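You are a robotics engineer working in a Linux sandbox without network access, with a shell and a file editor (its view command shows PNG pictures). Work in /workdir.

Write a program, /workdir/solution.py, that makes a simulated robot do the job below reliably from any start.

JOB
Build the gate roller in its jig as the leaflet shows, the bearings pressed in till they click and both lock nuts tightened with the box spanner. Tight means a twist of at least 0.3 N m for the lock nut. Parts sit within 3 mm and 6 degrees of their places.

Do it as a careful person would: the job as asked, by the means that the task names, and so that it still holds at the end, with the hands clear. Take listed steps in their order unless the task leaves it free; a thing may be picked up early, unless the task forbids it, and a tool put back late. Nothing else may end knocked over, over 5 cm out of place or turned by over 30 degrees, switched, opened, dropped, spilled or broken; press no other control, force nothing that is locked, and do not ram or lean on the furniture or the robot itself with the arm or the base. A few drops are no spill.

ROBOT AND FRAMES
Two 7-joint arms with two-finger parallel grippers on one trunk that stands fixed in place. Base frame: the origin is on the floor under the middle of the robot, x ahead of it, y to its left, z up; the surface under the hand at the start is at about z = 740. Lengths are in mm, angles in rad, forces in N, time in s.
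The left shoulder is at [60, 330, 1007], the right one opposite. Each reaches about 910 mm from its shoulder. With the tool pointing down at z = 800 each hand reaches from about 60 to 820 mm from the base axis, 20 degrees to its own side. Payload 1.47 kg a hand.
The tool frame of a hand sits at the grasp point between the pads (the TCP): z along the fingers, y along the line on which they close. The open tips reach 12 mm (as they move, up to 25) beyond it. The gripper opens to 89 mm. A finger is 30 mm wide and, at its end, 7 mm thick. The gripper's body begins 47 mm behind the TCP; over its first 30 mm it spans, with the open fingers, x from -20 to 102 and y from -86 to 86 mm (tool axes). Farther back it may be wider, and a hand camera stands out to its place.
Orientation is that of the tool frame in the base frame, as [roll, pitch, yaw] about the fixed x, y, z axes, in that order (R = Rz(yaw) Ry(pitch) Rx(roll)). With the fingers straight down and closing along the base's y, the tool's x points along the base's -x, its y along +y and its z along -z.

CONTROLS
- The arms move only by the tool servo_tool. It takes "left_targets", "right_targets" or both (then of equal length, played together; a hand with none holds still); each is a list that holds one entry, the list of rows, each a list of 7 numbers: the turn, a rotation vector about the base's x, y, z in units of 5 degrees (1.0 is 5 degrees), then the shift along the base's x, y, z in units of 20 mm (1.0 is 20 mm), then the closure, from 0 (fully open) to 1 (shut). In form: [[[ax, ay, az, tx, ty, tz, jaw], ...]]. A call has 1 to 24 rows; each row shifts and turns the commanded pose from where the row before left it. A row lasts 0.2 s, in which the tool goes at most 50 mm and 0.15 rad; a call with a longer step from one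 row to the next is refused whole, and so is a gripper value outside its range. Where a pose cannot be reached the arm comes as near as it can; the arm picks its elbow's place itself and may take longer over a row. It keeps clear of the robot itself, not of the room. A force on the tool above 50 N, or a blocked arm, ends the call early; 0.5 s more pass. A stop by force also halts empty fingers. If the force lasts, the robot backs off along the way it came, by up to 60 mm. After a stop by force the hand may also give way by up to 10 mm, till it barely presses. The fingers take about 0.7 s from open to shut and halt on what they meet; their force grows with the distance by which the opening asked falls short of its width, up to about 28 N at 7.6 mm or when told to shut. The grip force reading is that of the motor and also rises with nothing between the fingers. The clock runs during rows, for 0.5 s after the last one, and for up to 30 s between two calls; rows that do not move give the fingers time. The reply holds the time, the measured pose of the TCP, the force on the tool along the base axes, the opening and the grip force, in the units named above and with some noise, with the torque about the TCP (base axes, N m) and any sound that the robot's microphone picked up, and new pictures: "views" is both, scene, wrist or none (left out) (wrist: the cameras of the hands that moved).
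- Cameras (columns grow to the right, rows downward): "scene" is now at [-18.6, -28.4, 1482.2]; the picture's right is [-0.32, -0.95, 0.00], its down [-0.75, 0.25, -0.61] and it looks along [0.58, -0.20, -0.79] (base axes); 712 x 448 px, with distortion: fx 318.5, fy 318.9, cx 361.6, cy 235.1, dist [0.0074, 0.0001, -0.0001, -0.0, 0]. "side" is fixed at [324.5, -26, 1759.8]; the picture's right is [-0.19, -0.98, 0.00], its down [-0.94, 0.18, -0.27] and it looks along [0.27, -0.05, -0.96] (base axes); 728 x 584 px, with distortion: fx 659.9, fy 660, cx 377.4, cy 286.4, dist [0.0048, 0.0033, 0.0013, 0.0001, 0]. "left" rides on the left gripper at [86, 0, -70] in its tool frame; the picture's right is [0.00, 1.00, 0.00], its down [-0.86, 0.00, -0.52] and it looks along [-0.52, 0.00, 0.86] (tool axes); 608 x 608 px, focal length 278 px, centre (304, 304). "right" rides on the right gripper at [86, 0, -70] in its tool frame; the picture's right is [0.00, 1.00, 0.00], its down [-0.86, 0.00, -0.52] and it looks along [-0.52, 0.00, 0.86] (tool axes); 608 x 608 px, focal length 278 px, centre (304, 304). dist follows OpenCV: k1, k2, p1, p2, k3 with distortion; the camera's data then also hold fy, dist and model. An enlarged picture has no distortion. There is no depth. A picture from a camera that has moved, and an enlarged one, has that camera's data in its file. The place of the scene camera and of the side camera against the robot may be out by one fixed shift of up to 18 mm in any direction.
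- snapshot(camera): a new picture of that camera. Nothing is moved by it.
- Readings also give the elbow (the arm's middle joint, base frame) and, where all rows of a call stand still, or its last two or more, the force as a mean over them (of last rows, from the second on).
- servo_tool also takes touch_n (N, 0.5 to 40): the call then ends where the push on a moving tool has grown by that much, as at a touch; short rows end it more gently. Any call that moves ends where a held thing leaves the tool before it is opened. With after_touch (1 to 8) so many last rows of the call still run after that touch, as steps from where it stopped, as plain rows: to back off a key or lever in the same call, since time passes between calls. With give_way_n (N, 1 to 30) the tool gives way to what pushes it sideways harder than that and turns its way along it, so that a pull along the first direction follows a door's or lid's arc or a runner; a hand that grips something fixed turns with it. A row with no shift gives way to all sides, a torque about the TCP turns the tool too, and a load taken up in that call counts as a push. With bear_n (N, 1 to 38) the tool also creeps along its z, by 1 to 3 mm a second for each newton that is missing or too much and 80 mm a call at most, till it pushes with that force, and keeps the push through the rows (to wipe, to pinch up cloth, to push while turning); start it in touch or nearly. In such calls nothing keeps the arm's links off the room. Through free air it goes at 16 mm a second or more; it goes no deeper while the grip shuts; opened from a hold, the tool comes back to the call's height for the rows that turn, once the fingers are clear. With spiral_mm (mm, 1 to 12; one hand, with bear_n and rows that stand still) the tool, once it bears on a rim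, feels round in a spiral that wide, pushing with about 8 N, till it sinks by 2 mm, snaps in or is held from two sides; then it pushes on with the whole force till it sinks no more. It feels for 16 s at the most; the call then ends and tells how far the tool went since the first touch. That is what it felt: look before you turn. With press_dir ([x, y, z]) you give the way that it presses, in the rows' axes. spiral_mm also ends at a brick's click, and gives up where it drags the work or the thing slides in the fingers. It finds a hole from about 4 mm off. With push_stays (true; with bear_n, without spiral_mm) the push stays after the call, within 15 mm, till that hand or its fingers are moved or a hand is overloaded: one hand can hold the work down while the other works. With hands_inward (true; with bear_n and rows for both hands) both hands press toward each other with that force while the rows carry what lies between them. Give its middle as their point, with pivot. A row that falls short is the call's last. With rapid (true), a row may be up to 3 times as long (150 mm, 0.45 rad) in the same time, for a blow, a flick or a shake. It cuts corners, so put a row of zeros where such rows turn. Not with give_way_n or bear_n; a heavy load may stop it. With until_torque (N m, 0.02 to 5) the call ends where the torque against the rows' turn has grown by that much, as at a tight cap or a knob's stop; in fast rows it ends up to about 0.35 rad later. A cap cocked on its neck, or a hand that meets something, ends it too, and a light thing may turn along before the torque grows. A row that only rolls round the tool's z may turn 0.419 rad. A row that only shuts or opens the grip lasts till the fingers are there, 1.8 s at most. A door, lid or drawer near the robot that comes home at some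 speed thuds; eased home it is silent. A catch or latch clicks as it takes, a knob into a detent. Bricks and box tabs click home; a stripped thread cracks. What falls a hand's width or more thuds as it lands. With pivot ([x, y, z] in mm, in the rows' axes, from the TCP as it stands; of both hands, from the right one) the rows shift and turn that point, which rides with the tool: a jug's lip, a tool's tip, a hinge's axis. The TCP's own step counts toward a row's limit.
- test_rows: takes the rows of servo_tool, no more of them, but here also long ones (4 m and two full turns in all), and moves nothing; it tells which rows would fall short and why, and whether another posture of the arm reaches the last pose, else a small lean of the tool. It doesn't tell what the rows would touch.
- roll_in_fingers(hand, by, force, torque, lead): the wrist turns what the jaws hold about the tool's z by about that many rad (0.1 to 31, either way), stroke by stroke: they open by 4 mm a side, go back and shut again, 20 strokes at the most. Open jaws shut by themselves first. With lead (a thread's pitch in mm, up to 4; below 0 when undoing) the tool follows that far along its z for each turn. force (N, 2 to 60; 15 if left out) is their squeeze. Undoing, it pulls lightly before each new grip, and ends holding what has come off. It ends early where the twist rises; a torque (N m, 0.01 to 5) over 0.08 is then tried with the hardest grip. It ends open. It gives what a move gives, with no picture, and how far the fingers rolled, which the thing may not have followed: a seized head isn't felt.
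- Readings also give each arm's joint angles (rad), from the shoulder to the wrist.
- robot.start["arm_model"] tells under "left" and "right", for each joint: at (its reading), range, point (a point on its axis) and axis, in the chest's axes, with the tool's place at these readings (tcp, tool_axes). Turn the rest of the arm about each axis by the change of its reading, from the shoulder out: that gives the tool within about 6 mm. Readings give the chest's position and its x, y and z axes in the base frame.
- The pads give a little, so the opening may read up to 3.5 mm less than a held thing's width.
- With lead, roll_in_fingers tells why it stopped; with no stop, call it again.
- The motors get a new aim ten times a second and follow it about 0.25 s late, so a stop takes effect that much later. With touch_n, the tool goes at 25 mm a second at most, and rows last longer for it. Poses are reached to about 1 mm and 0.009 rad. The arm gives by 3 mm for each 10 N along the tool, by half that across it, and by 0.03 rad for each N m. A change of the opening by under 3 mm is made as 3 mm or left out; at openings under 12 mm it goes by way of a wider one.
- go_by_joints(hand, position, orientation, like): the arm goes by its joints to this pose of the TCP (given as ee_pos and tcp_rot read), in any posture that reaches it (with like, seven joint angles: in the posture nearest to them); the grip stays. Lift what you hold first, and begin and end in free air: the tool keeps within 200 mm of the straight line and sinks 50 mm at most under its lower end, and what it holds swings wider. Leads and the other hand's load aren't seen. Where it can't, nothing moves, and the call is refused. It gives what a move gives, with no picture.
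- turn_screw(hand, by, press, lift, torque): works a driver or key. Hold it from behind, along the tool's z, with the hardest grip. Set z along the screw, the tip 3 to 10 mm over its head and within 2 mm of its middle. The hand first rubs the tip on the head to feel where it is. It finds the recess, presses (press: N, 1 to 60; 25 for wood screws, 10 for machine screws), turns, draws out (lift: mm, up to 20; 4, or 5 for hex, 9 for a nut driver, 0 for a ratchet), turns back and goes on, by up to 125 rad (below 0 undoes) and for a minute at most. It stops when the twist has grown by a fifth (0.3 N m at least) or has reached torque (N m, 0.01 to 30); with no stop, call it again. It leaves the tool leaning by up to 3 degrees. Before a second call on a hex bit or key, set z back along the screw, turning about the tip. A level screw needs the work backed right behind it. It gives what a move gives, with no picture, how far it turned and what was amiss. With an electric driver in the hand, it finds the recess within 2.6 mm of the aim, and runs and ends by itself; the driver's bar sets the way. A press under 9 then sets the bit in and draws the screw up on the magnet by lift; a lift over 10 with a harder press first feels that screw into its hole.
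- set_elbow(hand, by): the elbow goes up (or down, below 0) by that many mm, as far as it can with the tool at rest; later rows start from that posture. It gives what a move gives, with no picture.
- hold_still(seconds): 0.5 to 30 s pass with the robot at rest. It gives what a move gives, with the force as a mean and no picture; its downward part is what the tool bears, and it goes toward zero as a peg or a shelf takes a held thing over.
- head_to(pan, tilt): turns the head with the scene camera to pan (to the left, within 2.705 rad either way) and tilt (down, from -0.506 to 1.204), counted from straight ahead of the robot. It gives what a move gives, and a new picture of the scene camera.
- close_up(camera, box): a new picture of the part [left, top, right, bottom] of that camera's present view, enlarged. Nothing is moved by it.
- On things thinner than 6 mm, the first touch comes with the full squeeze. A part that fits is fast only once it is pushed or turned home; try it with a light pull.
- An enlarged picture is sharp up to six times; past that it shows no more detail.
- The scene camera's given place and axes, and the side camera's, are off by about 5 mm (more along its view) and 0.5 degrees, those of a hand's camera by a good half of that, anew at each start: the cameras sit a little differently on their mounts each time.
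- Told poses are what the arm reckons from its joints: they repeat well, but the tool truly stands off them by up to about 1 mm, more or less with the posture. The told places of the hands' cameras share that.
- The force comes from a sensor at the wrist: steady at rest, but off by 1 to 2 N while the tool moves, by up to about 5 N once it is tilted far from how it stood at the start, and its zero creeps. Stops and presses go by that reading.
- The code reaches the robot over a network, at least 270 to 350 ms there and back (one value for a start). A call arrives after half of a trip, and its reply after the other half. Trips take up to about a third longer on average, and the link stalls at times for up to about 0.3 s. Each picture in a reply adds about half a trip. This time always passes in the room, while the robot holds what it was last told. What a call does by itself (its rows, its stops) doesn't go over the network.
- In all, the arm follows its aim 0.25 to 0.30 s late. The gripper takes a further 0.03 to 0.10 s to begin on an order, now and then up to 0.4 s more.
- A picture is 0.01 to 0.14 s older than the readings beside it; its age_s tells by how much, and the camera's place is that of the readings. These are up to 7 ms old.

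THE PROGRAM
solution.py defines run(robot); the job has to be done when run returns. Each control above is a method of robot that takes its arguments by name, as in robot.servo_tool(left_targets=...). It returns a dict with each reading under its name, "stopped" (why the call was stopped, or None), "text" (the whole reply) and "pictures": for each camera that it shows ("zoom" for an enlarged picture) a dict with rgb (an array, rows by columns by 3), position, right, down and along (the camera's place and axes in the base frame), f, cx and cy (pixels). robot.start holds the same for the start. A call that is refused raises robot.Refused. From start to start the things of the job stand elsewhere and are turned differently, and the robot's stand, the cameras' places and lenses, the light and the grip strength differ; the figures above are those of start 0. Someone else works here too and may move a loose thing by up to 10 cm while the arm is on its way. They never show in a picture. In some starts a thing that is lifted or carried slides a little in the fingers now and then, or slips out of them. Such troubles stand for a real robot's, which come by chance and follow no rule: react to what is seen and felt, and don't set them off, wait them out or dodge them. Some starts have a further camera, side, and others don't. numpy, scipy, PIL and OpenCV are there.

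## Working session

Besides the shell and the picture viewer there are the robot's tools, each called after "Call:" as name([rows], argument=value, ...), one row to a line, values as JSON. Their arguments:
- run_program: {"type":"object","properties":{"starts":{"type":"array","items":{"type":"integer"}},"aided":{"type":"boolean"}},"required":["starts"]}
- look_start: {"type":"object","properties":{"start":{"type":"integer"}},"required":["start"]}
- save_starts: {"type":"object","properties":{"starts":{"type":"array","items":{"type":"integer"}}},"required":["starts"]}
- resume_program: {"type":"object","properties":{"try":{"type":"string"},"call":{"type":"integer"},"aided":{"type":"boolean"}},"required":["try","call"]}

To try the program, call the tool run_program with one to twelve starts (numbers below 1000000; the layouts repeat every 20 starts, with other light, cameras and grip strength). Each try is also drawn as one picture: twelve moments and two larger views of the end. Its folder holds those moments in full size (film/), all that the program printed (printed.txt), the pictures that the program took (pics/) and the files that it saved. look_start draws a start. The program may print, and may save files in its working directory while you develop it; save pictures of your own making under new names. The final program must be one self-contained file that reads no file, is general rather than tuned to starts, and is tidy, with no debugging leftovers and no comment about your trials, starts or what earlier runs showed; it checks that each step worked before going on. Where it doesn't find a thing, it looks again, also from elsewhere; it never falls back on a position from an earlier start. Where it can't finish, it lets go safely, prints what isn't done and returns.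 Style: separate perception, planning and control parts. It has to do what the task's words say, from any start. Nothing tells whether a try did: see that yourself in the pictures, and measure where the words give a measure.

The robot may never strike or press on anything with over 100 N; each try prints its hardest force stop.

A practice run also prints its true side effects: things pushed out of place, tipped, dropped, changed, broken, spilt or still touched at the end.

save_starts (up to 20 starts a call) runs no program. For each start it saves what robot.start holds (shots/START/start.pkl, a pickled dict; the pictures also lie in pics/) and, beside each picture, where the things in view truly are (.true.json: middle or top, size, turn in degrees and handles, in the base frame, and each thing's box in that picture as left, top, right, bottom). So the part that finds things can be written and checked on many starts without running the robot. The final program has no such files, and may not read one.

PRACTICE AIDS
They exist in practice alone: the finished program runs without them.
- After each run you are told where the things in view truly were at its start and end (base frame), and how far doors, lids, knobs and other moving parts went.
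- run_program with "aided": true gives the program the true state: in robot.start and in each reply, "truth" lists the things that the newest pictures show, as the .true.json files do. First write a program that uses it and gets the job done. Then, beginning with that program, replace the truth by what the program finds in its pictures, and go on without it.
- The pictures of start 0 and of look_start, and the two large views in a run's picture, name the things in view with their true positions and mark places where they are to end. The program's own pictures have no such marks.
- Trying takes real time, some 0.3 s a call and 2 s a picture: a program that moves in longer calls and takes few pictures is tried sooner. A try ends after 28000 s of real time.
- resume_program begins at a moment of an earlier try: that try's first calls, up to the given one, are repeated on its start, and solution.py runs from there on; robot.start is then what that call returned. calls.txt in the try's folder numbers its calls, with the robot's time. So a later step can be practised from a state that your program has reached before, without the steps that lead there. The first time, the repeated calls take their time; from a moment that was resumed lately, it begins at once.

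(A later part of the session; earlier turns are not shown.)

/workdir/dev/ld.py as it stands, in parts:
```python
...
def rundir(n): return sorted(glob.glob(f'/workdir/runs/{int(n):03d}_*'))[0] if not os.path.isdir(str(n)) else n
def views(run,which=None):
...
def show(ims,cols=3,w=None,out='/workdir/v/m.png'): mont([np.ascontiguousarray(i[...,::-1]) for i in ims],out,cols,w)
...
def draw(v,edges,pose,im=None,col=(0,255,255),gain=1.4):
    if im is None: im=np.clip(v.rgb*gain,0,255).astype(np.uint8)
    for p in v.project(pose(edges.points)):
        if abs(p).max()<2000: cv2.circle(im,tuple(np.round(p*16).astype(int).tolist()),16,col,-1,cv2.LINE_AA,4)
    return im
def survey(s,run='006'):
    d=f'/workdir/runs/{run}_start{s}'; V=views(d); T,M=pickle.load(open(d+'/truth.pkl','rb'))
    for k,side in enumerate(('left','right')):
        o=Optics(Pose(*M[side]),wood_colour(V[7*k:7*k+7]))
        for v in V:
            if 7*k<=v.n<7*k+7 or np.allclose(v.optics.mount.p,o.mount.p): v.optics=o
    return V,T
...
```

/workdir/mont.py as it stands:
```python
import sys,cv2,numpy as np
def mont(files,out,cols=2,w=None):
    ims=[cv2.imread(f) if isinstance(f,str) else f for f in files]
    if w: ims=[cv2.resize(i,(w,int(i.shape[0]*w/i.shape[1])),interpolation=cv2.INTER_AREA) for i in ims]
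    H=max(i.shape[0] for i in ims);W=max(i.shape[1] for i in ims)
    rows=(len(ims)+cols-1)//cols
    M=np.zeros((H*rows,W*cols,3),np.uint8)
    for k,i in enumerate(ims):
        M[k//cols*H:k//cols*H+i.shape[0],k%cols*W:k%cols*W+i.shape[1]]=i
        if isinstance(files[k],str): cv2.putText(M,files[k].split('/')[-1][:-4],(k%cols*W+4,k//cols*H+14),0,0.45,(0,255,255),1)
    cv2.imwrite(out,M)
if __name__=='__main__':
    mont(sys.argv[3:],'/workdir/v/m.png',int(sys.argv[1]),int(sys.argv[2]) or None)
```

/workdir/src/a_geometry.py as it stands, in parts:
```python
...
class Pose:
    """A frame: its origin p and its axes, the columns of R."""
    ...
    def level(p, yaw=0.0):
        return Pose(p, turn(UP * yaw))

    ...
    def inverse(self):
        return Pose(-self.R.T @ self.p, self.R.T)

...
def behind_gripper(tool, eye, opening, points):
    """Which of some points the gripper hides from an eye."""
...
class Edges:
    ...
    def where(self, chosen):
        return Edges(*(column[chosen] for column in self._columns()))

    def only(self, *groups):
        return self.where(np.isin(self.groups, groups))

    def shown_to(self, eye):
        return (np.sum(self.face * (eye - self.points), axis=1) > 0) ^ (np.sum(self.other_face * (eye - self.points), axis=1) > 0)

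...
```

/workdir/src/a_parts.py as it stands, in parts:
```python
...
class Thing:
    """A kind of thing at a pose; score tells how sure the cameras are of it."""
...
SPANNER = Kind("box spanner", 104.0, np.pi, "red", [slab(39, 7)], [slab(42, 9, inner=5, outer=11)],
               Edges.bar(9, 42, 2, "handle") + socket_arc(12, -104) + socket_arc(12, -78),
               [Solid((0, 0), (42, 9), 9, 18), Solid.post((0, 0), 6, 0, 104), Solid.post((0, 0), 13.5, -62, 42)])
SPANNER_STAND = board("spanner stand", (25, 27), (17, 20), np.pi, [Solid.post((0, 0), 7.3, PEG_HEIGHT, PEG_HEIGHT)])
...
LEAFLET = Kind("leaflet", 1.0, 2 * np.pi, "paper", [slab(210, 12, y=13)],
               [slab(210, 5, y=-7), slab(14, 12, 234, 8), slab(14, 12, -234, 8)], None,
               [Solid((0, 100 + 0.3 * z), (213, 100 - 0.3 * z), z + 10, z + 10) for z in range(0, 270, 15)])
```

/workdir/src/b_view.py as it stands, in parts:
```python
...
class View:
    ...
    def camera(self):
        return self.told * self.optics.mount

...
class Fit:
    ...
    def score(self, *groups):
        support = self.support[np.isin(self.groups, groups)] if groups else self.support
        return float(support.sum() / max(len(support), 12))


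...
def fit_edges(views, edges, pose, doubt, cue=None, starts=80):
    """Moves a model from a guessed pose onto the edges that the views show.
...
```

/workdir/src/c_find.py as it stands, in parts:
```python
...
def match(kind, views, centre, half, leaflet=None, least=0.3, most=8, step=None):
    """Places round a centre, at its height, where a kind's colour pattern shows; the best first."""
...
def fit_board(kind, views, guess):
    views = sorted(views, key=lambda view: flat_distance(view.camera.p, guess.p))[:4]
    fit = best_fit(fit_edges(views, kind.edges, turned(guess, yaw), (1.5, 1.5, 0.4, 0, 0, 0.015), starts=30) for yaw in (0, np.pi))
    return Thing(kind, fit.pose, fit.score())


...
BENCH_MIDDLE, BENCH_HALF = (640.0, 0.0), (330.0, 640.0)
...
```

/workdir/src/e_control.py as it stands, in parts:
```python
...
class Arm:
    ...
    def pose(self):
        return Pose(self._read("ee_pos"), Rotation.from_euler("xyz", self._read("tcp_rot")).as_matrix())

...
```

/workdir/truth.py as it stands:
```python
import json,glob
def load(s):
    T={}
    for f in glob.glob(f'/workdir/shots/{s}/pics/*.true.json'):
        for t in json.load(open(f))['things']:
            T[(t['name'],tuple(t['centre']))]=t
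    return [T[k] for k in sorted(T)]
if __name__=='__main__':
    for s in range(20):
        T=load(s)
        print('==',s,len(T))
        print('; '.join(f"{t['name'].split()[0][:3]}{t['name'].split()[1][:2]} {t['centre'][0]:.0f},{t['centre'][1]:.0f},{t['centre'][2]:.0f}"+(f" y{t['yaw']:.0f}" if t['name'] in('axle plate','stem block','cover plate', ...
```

Call:
resume_program(try="015_start29", call=441, aided=true)

```text
start 29: the program crashed; ended at 1202 s after 61 calls; force stops 0; side effects: gr spanner is still touched; picture: runs/016_start29/film.png
truly, at the start (base frame, mm): axle plate middle [703.0, 27.0, 766.0], turned 109.0 degrees; stem block middle [438.0, 180.0, 754.0], turned 114.0 degrees; cover plate middle [685.0, 242.0, 766.0], turned -93.0 degrees; grooved wheel middle [749.0, 57.0, 749.0], turned 175.0 degrees; brass spacer middle [562.0, 140.0, 744.0], turned -171.0 degrees; brass spacer middle [741.0, -135.0, 744.0], turned -113.0 degrees; grooved wheel middle [598.0, -297.0, 749.0], turned -146.0 degrees; brass spacer middle [439.0, -13.0, 744.0], turned -170.0 degrees; brass spacer middle [466.0, 42.0, 744.0], turned 141.0 degrees; ball bearing middle [695.0, -325.0, 744.0], turned 162.0 degrees; lock nut middle [720.0, -200.0, 764.0], turned -90.0 degrees; ball bearing middle [401.0, -243.0, 744.0], turned -156.0 degrees; lock nut middle [720.0, -250.0, 764.0], turned -90.0 degrees; box spanner middle [550.0, 390.0, 808.0], turned 0.0 degrees
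truly, at the end (base frame, mm): axle plate middle [580.0, -1.0, 787.0], turned -90.0 degrees; stem block middle [561.0, 0.0, 785.0], turned -91.0 degrees; cover plate middle [579.0, 0.0, 801.0], turned -91.0 degrees; grooved wheel middle [595.0, 44.0, 780.0], turned 159.0 degrees; grooved wheel middle [593.0, -46.0, 780.0], turned -101.0 degrees; brass spacer middle [594.0, -45.0, 793.0], turned -172.0 degrees; lock nut middle [594.0, 44.0, 807.0], turned -77.0 degrees; lock nut middle [639.0, -57.0, 749.0], turned -87.0 degrees; box spanner middle [595.0, -114.0, 886.0], turned 90.0 degrees; roller leaflet middle [932.0, -37.0, 873.0], turned -88.0 degrees
Traceback (most recent call last):
  File "solution.py", line 1668, in run
    J.finish(seats[-2:],J.scene.built[-2:])
    ~~~~~~~~^^^^^^^^^^^^^^^^^^^^^^^^^^^^^^^
  File "solution.py", line 1602, in finish
    self.tighten(arm, seat, nut)
    ~~~~~~~~~~~~^^^^^^^^^^^^^^^^
  File "solution.py", line 1547, in tighten
    self.engage(arm, seat, nut, 2.2)
    ~~~~~~~~~~~^^^^^^^^^^^^^^^^^^^^^
  File "solution.py", line 1576, in engage
    say('nut', seen, seat.height_of(seen))
                     ~~~~~~~~~~~~~~^^^^^^
  File "solution.py", line 916, in height_of
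    off = self.pose.inverse() * thing.pose
                                ^^^^^^^^^^
AttributeError: 'NoneType' object has no attribute 'pose'
```

```bash
cd /workdir && cat runs/016_start29/log.txt | cut -c1-260
```

```text
[c442 v-1]   > servo_tool {} None  <[ 454.5 -309.3  974.7] y68.0 t0.1> [-0.5  0.9 -2.2] [-0.12 -0.06  0.01] 25.8
[c443 v-1]   > servo_tool {} None  <[ 430.3 -420.   998. ] y0.5 t0.2> [-0.3  0.6 -2.5] [-0.08 -0.04  0.02] 25.8
[c444 v-1]   > servo_tool {} None  <[476.9 380.1 950.4] y6.8 t0.3> [ 0.2  1.4 -0.2] [-0.24  0.04  0.02] 26.2
[c445 v0] inspect <box spanner [552.37 390.02 856.  ] y0.0 t0.0 s1.00> <box spanner [551.02 389.64 856.54] y-0.1 t0.0 s0.95>
[c446 v0]   > servo_tool {} None  <[476.7 380.3 950.5] y6.8 t0.3> [ 0.   1.7 -0.2] [-0.28  0.02  0.02] 38.4
[c447 v0]   > servo_tool {} None  <[550.9 389.5 893.9] y-0.2 t0.3> [0.  1.2 0. ] [-0.21  0.02  0.01] 38.4
[c448 v1] hover 0.32 [ 0.49  0.16 -0.  ]
[c449 v1]   > servo_tool {} None  <[552.  390.8 894.6] y-0.1 t0.1> [ 0.1  1.4 -0.2] [-0.24  0.03  0.01] 38.4
[c450 v1]   > servo_tool {} None  <[551.1 389.6 894.8] y-0.2 t0.1> [ 0.2  1.4 -0.3] [-0.24  0.05  0.01] 38.4
[c451 v1]   > servo_tool {'touch_n': 5} None  <[552.  389.5 864.8] y0.3 t0.3> [-0.1  1.4  0.2] [-0.23  0.    0.02] 38.4
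[c451 v1] down [ 0.48 -0.29  0.36]
[c452 v1]   > servo_tool {} None  <[552.1 389.5 865. ] y0.4 t0.4> [0.  1.3 0.2] [-0.25  0.01  0.03] 17.5
[c452 v1] shut 17.5 [0.  1.3 0.2]
[c453 v1]   > servo_tool {'touch_n': 11} None  <[551.4 389.1 889.9] y0.3 t0.3> [ 0.3  1.4 -1.7] [-0.25  0.06  0.01] 17.5
[c454 v1]   > servo_tool {} None  <[614.7 -21.1 941.5] y105.2 t0.5> [ 0.   1.3 -1.4] [-0.23  0.02  0.01] 17.5
[c455 v2] nut <lock nut [594.76  43.47 816.  ] y48.3 t0.6 s0.94> 3.25
[c456 v2]   > servo_tool {} None  <[595.   44.3 941.6] y78.9 t0.2> [ 0.1  1.4 -1.4] [-0.24  0.03  0.01] 17.5
[c457 v3] in hand 0.71 [-1.18  0.06 11.4 ] [-0.64  0.39  2.94] [ 0.04  0.01 -0.01] 17.5
[c458 v3]   > servo_tool {} None  <[594.6  44.7 935.2] y78.4 t2.3> [ 0.6  1.5 -1.5] [-0.25  0.1   0.  ] 17.5
[c459 v3]   > servo_tool {'touch_n': 6} None  <[594.5  44.7 918.5] y78.4 t2.4> [-0.4  1.6  1.4] [-0.21  0.12  0.01] 17.5
[c459 v3] slide [-0.03 -0.16 -0.92] 12.0 [-0.4  1.6  1.4]
[c459 v3] engage 0.52 -0.92
[c460 v3]   > servo_tool {'until_torque': 0.15} None  <[595.3  44.4 918.3] y-17.8 t2.4> [3.2 0.  1.9] [-0.31 -0.23  0.09] 17.5
[c461 v3]   > servo_tool {'until_torque': 0.15} None  <[594.3  43.6 918. ] y-114.4 t2.4> [-0.6 -0.8  1.5] [-0.49  0.1   0.09] 17.5
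[c462 v3]   > servo_tool {'until_torque': 0.15} None  <[594.5  44.7 918.2] y177.2 t2.3> [-1.6  0.   2.2] [-0.38  0.23  0.05] 17.5
[c462 v3] stroke None [-0.38  0.23  0.05] [-1.6  0.   2.2] <[594.5  44.7 918.2] y177.2 t2.3>
[c463 v3]   > servo_tool {'touch_n': 12} None  <[595.2  44.7 945.8] y177.2 t2.6> [-0.2  1.2 -1.4] [-0.2  -0.01  0.01] 17.5
[c464 v3]   > servo_tool {} None  <[606.9   6.2 945.6] y-8.5 t2.5> [-0.2  1.5 -1.3] [-0.26 -0.01  0.02] 17.5
[c465 v3]   > servo_tool {} None  <[613.8 -19.4 944.8] y104.9 t2.0> [ 0.   1.3 -1.3] [-0.22  0.02  0.02] 17.5
[c466 v4] nut <lock nut [594.67  43.44 815.32] y31.5 t0.8 s0.95> 2.58
[c467 v4]   > servo_tool {} None  <[592.9  43.9 944.9] y121.4 t2.4> [ 0.1  1.3 -1.6] [-0.23  0.04  0.02] 17.5
[c468 v5] in hand 0.73 [-1.11  0.08 11.37] [ 0.07  0.01 -0.03] [ 0.03  0.01 -0.  ] 17.5
[c469 v5]   > servo_tool {} None  <[593.4  44.8 934.5] y121.8 t4.0> [ 0.1  1.5 -1.3] [-0.26  0.04  0.01] 17.5
[c470 v5]   > servo_tool {} None  <[593.9  43.8 936.5] y121.3 t4.1> [ 0.2  1.5 -1.3] [-0.26  0.05  0.01] 17.5
[c471 v5]   > servo_tool {} None  <[592.3  44.  935. ] y121.3 t4.0> [-0.1  1.4 -1.3] [-0.24  0.01  0.01] 17.5
[c472 v5]   > servo_tool {} None  <[593.9  45.  935.1] y121.3 t4.0> [-0.1  1.4 -1.5] [-0.24  0.01  0.01] 17.5
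[c473 v5]   > servo_tool {} None  <[593.   43.9 935.3] y121.9 t4.0> [ 0.2  1.4 -1.5] [-0.23  0.05  0.01] 17.5
[c474 v5]   > servo_tool {'touch_n': 6} None  <[593.3  44.1 918.6] y121.4 t4.0> [-0.2  1.7  1. ] [-0.21  0.05  0.01] 17.5
[c474 v5] slide [ 0.05 -0.11 -0.75] 12.0 [-0.2  1.7  1. ]
[c474 v5] engage 0.52 -0.75
[c475 v5]   > servo_tool {'until_torque': 0.15} stopped in row 16 (left hand): the torque grew by the amount asked  <[593.7  43.7 918.9] y61.7 t3.8> [0.2 2.3 0.6] [-0.23  0.06  0.01] 17.5
[c475 v5] stroke stopped in row 16 (left hand): the torque grew by the amount asked; the commanded pose is now the measured one [-0.23  0.06  0.01] [0.2 2.3 0.6] <[593.7  43.7 918.9] y61.7 t3.8>
[c476 v5]   > servo_tool {} None  <[593.7  43.8 918.9] y60.6 t3.8> [-0.2  2.   0.2] [-0.24 -0.05  0.02] 17.5
[c476 v5] 0.01 <[593.7  43.8 918.9] y60.6 t3.8> 17.5 [-0.2  2.   0.2]
[c477 v5]   > servo_tool {} None  <[593.9  44.2 918.9] y59.7 t3.9> [0.  1.5 0.1] [-0.27  0.01  0.2 ] 17.5
[c477 v5] 0.19 <[593.9  44.2 918.9] y59.7 t3.9> 17.5 [0.  1.5 0.1]
[c478 v5]   > servo_tool {} None  <[594.2  44.6 918.8] y58.5 t3.9> [0.1 1.8 0.3] [-0.28  0.03  0.22] 17.5
[c478 v5] 0.21 <[594.2  44.6 918.8] y58.5 t3.9> 17.5 [0.1 1.8 0.3]
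[c479 v5]   > servo_tool {} None  <[594.3  44.8 918.8] y57.4 t3.9> [0.2 1.8 0.2] [-0.29  0.03  0.26] 17.5
[c479 v5] 0.25 <[594.3  44.8 918.8] y57.4 t3.9> 17.5 [0.2 1.8 0.2]
[c480 v5]   > servo_tool {} None  <[594.4  44.9 918.8] y56.3 t3.9> [-0.2  1.6  0.1] [-0.26 -0.02  0.26] 17.5
[c480 v5] 0.25 <[594.4  44.9 918.8] y56.3 t3.9> 17.5 [-0.2  1.6  0.1]
[c481 v5]   > servo_tool {} None  <[594.5  44.7 918.8] y55.3 t3.8> [-0.3  3.6  0.2] [-0.23  0.05  0.29] 17.5
[c481 v5] 0.28 <[594.5  44.7 918.8] y55.3 t3.8> 17.5 [-0.3  3.6  0.2]
[c482 v5]   > servo_tool {} None  <[594.5  44.7 918.8] y54.2 t3.9> [-0.1  2.7  0. ] [-0.28  0.01  0.28] 17.5
[c482 v5] 0.27 <[594.5  44.7 918.8] y54.2 t3.9> 17.5 [-0.1  2.7  0. ]
[c483 v5]   > servo_tool {} None  <[594.5  44.7 918.8] y53.3 t3.9> [0.4 4.  0. ] [-0.29  0.    0.33] 17.5
[c483 v5] 0.32 <[594.5  44.7 918.8] y53.3 t3.9> 17.5 [0.4 4.  0. ]
[c484 v5]   > servo_tool {} None  <[594.5  44.7 918.8] y52.1 t3.9> [0.3 2.7 0. ] [-0.29  0.03  0.34] 17.5
[c484 v5] 0.33 <[594.5  44.7 918.8] y52.1 t3.9> 17.5 [0.3 2.7 0. ]
[c485 v5]   > servo_tool {} None  <[594.4  44.8 918.8] y50.7 t4.0> [0.5 2.6 0.2] [-0.26 -0.02  0.38] 17.5
[c485 v5] 0.37 <[594.4  44.8 918.8] y50.7 t4.0> 17.5 [0.5 2.6 0.2]
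[c486 v5]   > servo_tool {} None  <[594.6  44.7 918.8] y49.9 t3.9> [0.1 4.  0.2] [-0.23  0.05  0.4 ] 17.5
[c486 v5] 0.39 <[594.6  44.7 918.8] y49.9 t3.9> 17.5 [0.1 4.  0.2]
[c487 v5]   > servo_tool {} None  <[594.5  44.7 918.8] y48.5 t3.9> [0.2 4.  0.2] [-0.23  0.    0.43] 17.5
[c487 v5] 0.42 <[594.5  44.7 918.8] y48.5 t3.9> 17.5 [0.2 4.  0.2]
[c488 v5]   > servo_tool {} None  <[594.5  44.7 918.8] y47.5 t4.0> [0.7 3.9 0.6] [-0.2   0.08  0.44] 17.5
[c488 v5] 0.43 <[594.5  44.7 918.8] y47.5 t4.0> 17.5 [0.7 3.9 0.6]
[c489 v5]   > servo_tool {} None  <[594.5  44.7 918.8] y46.3 t4.0> [0.8 3.7 0.4] [-0.18  0.06  0.46] 17.5
[c489 v5] 0.45 <[594.5  44.7 918.8] y46.3 t4.0> 17.5 [0.8 3.7 0.4]
[c490 v5]   > servo_tool {} None  <[594.5  44.7 918.8] y45.1 t4.0> [0.9 3.9 0.4] [-0.22  0.07  0.49] 17.5
[c490 v5] 0.48 <[594.5  44.7 918.8] y45.1 t4.0> 17.5 [0.9 3.9 0.4]
[c491 v5]   > servo_tool {} None  <[594.3  44.8 918.8] y44.1 t4.1> [ 2.4  2.4 -0.3] [-0.24 -0.01  0.51] 17.5
[c491 v5] 0.5 <[594.3  44.8 918.8] y44.1 t4.1> 17.5 [ 2.4  2.4 -0.3]
[c492 v5]   > servo_tool {} None  <[594.6  44.7 918.7] y43.0 t4.0> [0.9 3.9 0.2] [-0.23  0.08  0.52] 17.5
[c492 v5] 0.51 <[594.6  44.7 918.7] y43.0 t4.0> 17.5 [0.9 3.9 0.2]
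[c493 v5]   > servo_tool {} None  <[594.4  44.8 918.7] y41.8 t4.0> [ 2.4  2.5 -0.4] [-0.24 -0.02  0.52] 17.9
[c493 v5] 0.51 <[594.4  44.8 918.7] y41.8 t4.0> 17.9 [ 2.4  2.5 -0.4]
[c494 v5]   > servo_tool {} None  <[594.7  44.6 918.7] y40.7 t4.0> [0.8 4.1 0.1] [-0.23  0.04  0.52] 17.9
[c494 v5] 0.51 <[594.7  44.6 918.7] y40.7 t4.0> 17.9 [0.8 4.1 0.1]
[c495 v5]   > servo_tool {} None  <[594.5  44.8 918.7] y39.6 t4.1> [ 2.3  2.9 -0.5] [-0.28 -0.06  0.52] 17.9
[c495 v5] 0.51 <[594.5  44.8 918.7] y39.6 t4.1> 17.9 [ 2.3  2.9 -0.5]
[c496 v5]   > servo_tool {} None  <[594.3  44.8 918.7] y38.4 t4.1> [ 3.   2.6 -0.1] [-0.23  0.02  0.52] 17.9
[c496 v5] 0.51 <[594.3  44.8 918.7] y38.4 t4.1> 17.9 [ 3.   2.6 -0.1]
[c497 v5]   > servo_tool {} None  <[594.7  44.7 918.7] y37.5 t4.0> [1.3 4.1 0.3] [-0.24  0.1   0.61] 17.9
[c497 v5] 0.6 <[594.7  44.7 918.7] y37.5 t4.0> 17.9 [1.3 4.1 0.3]
[c498 v5]   > servo_tool {} None  <[594.2  44.3 918.8] y37.8 t4.0> [ 2.3  2.7 -0.5] [-0.13 -0.12  0.26] 17.9
[c498 v5] back 0.25 <[594.2  44.3 918.8] y37.8 t4.0>
[c499 v5]   > servo_tool {} None  <[594.4  43.5 919. ] y38.6 t3.5> [1.3 2.1 0. ] [-0.23 -0.13  0.03] 17.5
[c499 v5] back 0.02 <[594.4  43.5 919. ] y38.6 t3.5>
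[c500 v5]   > servo_tool {'touch_n': 12} None  <[594.1  44.6 946.6] y38.6 t3.6> [ 0.   1.7 -1.6] [-0.29  0.03  0.01] 17.5
[c501 v5]   > servo_tool {} None  <[ 594.3 -113.6  944.8] y89.7 t4.3> [-0.3  1.3 -1.1] [-0.23 -0.02  0.01] 17.5
```

View /workdir/runs/016_start29/film.png

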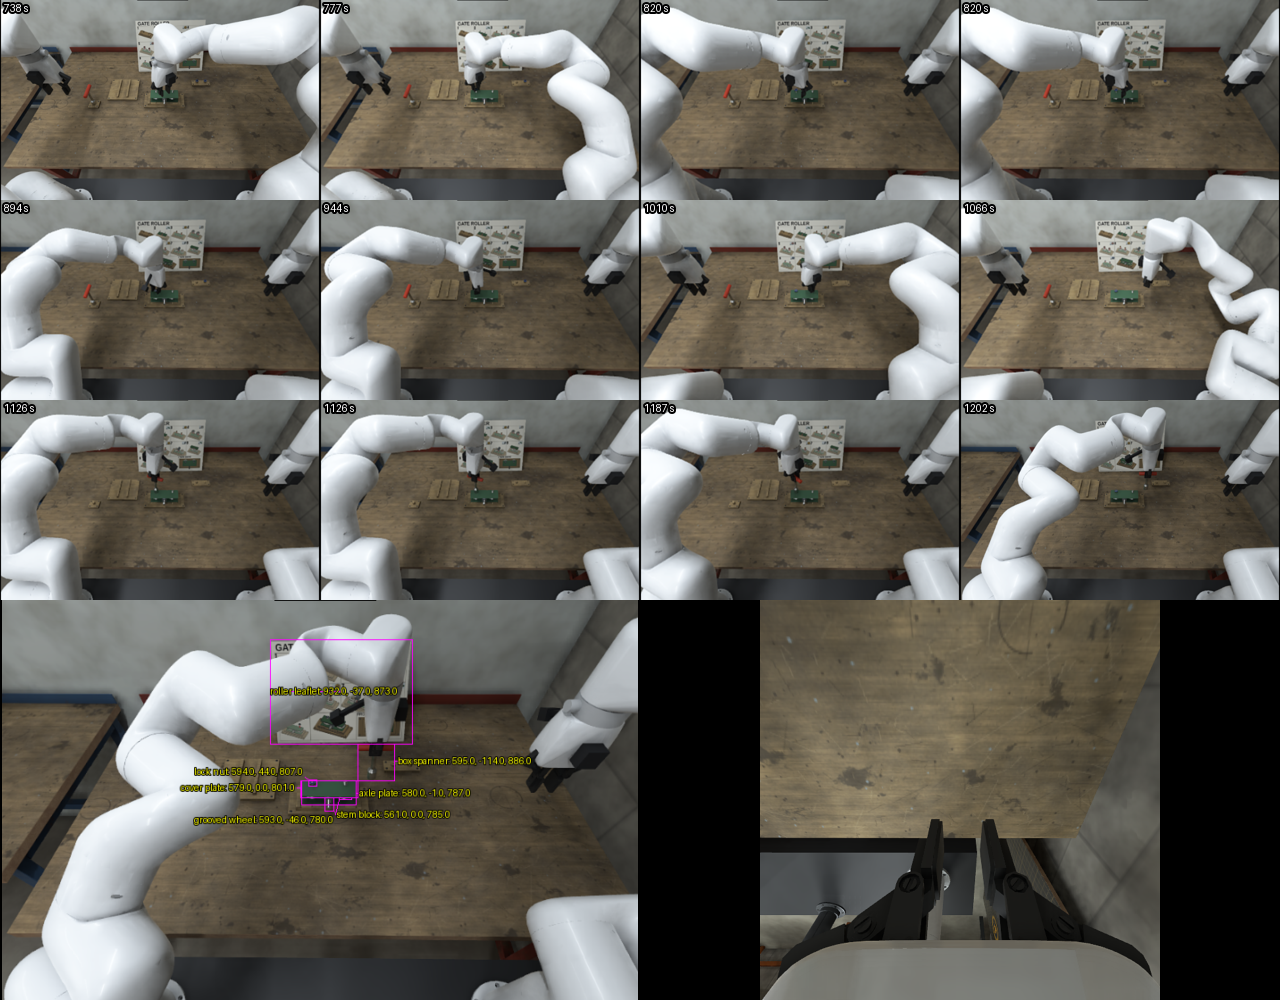

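```bash
cd /workdir
cat > dev/fits.py <<'E'
import sys; sys.path.insert(0,'/workdir/dev')
from ld import *
KINDS={k.name:k for k in globals().values() if isinstance(k,Kind)}
def fits(run):
    out=[]
    with open(rundir(run)+'/fits.pkl','rb') as f:
        while True:
            try: out.append(pickle.load(f))
            except EOFError: return out
def vis(v,t,im=None,col=(0,255,255)):
    e=t.kind.edges; e=e.where(e.shown_to(t.pose.inverse()(v.camera.p))&~behind_gripper(v.tool,v.camera.p,v.opening,t.pose(e.points))); return draw(v,e,t.pose,im,col)
if __name__=='__main__':
    run=sys.argv[1]; ns=[int(a) for a in sys.argv[2].split(',')]; V=views(run,set(ns)); F=fits(run); ims=[]
    for n in ns:
        im=np.clip(V[n].rgb*1.4,0,255).astype(np.uint8)
        for name,a,k,r in F:
            if r is not None and any(isinstance(x,list) and ('V',n) in x for x in a): im=vis(V[n],Thing(KINDS[r[1]],Pose(r[2],r[3])),im)
        ims.append(im)
    show(ims,min(len(ims),int(sys.argv[3]) if len(sys.argv)>3 else 3),int(sys.argv[4]) if len(sys.argv)>4 else 450)
E
python3 dev/fits.py 16 1,3,5 3 500
```

```text
(no output)
```

View /workdir/v/m.png

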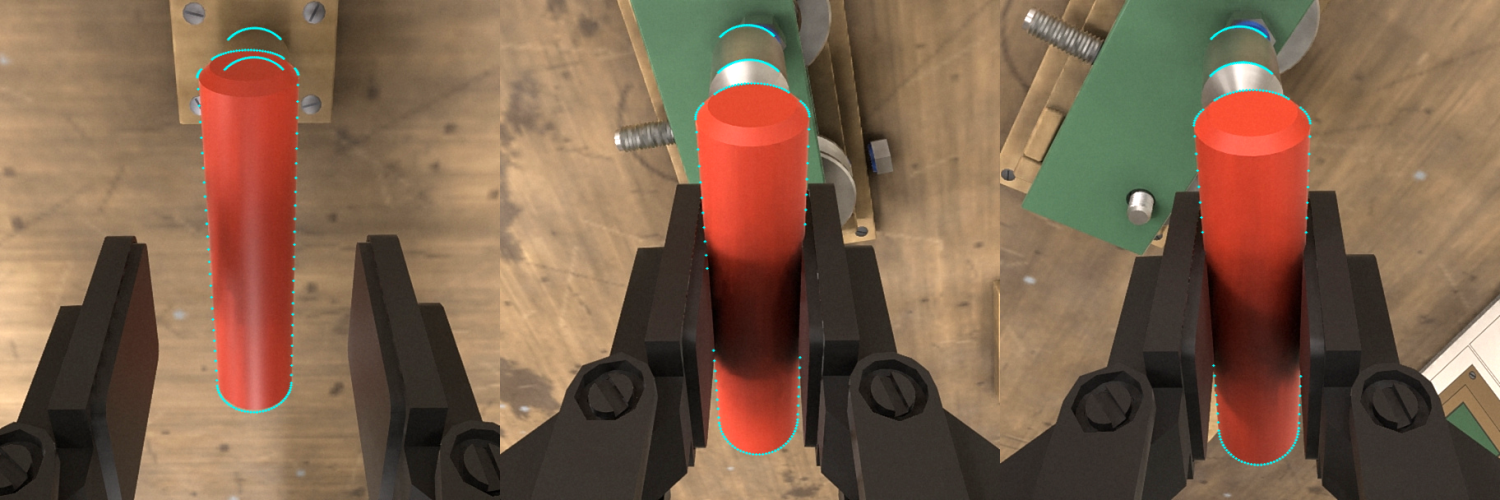

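```bash
cd /workdir && python3 - <<'E'
import json,glob
f=sorted(glob.glob('shots/0/pics/*side*.true.json')+glob.glob('shots/0/*side*.true.json'))[0]
for t in json.load(open(f)):
    print({k:v for k,v in t.items() if k not in('box',)})
E
cat > /tmp/t.py <<'E'
import sys; sys.path.insert(0,'/workdir/dev')
from ld import *
V=views(16,{0,1})
g=Pose.level([551,389.6,856],0)
for vs in ([V[0]],[V[1]],[V[0],V[1]]):
    f=fit_edges(vs,SPANNER.edges.only('handle'),g,(2,2,3,0,.01,.04),'red'); print(f.pose.p,f.score())
    f=fit_edges(vs,SPANNER.edges.only('handle'),f.pose,(1,1,2,0,.01,.02)); print('  ',f.pose.p,f.score())
for s in (100,101,102,104,107,110,113,117):
    V,T=survey(s); V=V[:14]
    lf=match(LEAFLET,V,[*BENCH_MIDDLE,741],BENCH_HALF,None,.4,1)[0]
    sp=[t for t in T if 'span' in t['name']] if isinstance(T,list) else None
    print(s,sp and sp[0]['centre'])
    for g in match(SPANNER_STAND,V,[*BENCH_MIDDLE,752],BENCH_HALF,lf,.25,5):
        t=fit_board(SPANNER_STAND,V,g.pose); print('   ',g.pose.p,round(g.score,2),t.pose.p,round(np.degrees(t.pose.yaw)),round(t.score,2))
E
python3 /tmp/t.py
```

```text
[551.02 389.63 856.6 ] 0.9467235569112891
   [551.03 389.65 855.89] 0.8110151596988164
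[551.3  389.64 855.79] 0.943851605320618
   [550.74 389.65 854.95] 0.7994280347200251
[551.16 389.65 855.74] 0.9138438382289273
   [551.05 389.64 855.56] 0.8231603007103091
100 [600.0, 390.0, 808.0]
    [598.79 390.05 752.  ] 0.56 [598.88 389.01 751.3 ] -180 0.34
    [597.32 429.79 752.  ] 0.36 [598.11 429.62 751.79] 4 0.13
    [ 854.89 -403.29  752.  ] 0.36 [ 855.58 -402.41  751.97] 175 0.08
    [ 738.62 -101.56  752.  ] 0.28 [ 738.81 -102.67  752.  ] 73 0.13
    [ 826.93 -359.14  752.  ] 0.28 [ 826.9  -360.03  751.89] 167 0.06
101 [550.0, 490.0, 808.0]
    [550.22 490.13 752.  ] 0.86 [549.94 489.59 751.93] 0 0.4
    [550.22 448.92 752.  ] 0.41 [549.99 449.84 751.98] 0 0.25
    [548.74 529.87 752.  ] 0.38 [549.98 529.55 751.95] 180 0.29
    [759.22 107.45 752.  ] 0.29 [759.38 108.48 751.96] -106 0.11
    [ 790.13 -211.95  752.  ] 0.28 [ 790.94 -211.1   752.08] 47 0.1
102 [550.0, 540.0, 808.0]
    [550.22 540.18 752.  ] 0.92 [550.06 539.63 751.73] 0 0.37
    [550.22 498.96 752.  ] 0.43 [550.14 499.55 751.92] 0 0.2
    [548.74 579.92 752.  ] 0.43 [549.01 580.3  752.04] 4 0.22
    [457.49 254.63 752.  ] 0.29 [455.53 254.27 752.17] 58 0.14
    [ 347.1  -571.09  752.  ] 0.26 [ 345.27 -570.31  752.  ] -160 0.07
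104 [550.0, 390.0, 808.0]
    [550.22 390.05 752.  ] 0.58 [550.42 389.97 752.  ] 0 0.37
    [550.22 431.26 752.  ] 0.41 [550.34 430.45 751.88] 0 0.18
    [ 804.85 -404.76  752.  ] 0.33 [ 804.96 -405.43  752.06] 175 0.09
    [713.59 -22.08 752.  ] 0.32 [714.38 -21.88 752.01] -148 0.16
    [438.35 -54.46 752.  ] 0.29 [437.78 -54.33 752.03] 140 0.13
107 [550.0, 340.0, 808.0]
    [548.74 340.   752.  ] 0.86 [549.12 339.5  751.7 ] 0 0.58
    [550.22 379.74 752.  ] 0.38 [549.34 379.41 751.88] 0 0.23
    [550.22 300.26 752.  ] 0.36 [549.32 299.72 751.95] -180 0.38
    [517.83  36.8  752.  ] 0.33 [517.86  35.47 751.8 ] -5 0.27
    [520.78  76.54 752.  ] 0.33 [521.75  75.51 751.99] -5 0.23
110 [550.0, 540.0, 808.0]
    [550.22 540.18 752.  ] 0.93 [549.99 540.05 752.06] -180 0.47
    [548.74 500.44 752.  ] 0.42 [549.97 500.16 752.01] 0 0.24
    [548.74 579.92 752.  ] 0.42 [550.03 580.06 752.07] 0 0.27
    [637.06 275.24 752.  ] 0.32 [637.23 275.47 752.06] 4 0.23
    [638.53 234.03 752.  ] 0.32 [638.66 234.15 752.06] -1 0.24
113 [600.0, 340.0, 808.0]
    [600.26 341.47 752.  ] 0.72 [599.76 340.58 751.95] 180 0.57
    [ 851.95 -448.92  752.  ] 0.39 [ 852.92 -448.01  752.01] -6 0.11
    [598.79 381.21 752.  ] 0.38 [599.76 380.35 751.98] 180 0.24
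    [ 823.98 -404.76  752.  ] 0.34 [ 824.46 -406.05  752.01] 167 0.08
    [598.79 300.26 752.  ] 0.31 [599.72 300.74 751.88] 180 0.38
117 [550.0, 490.0, 808.0]
    [550.22 490.13 752.  ] 0.83 [549.83 489.79 752.06] -180 0.41
    [548.74 450.39 752.  ] 0.42 [549.76 450.13 751.91] 0 0.23
    [548.74 529.87 752.  ] 0.38 [549.74 529.69 752.13] -180 0.31
    [851.95 214.89 752.  ] 0.35 [853.05 214.88 752.01] 93 0.09
    [600.26 -19.13 752.  ] 0.33 [600.52 -19.26 752.07] -13 0.28Traceback (most recent call last):
  File "<stdin>", line 4, in <module>
AttributeError: 'str' object has no attribute 'items'
```

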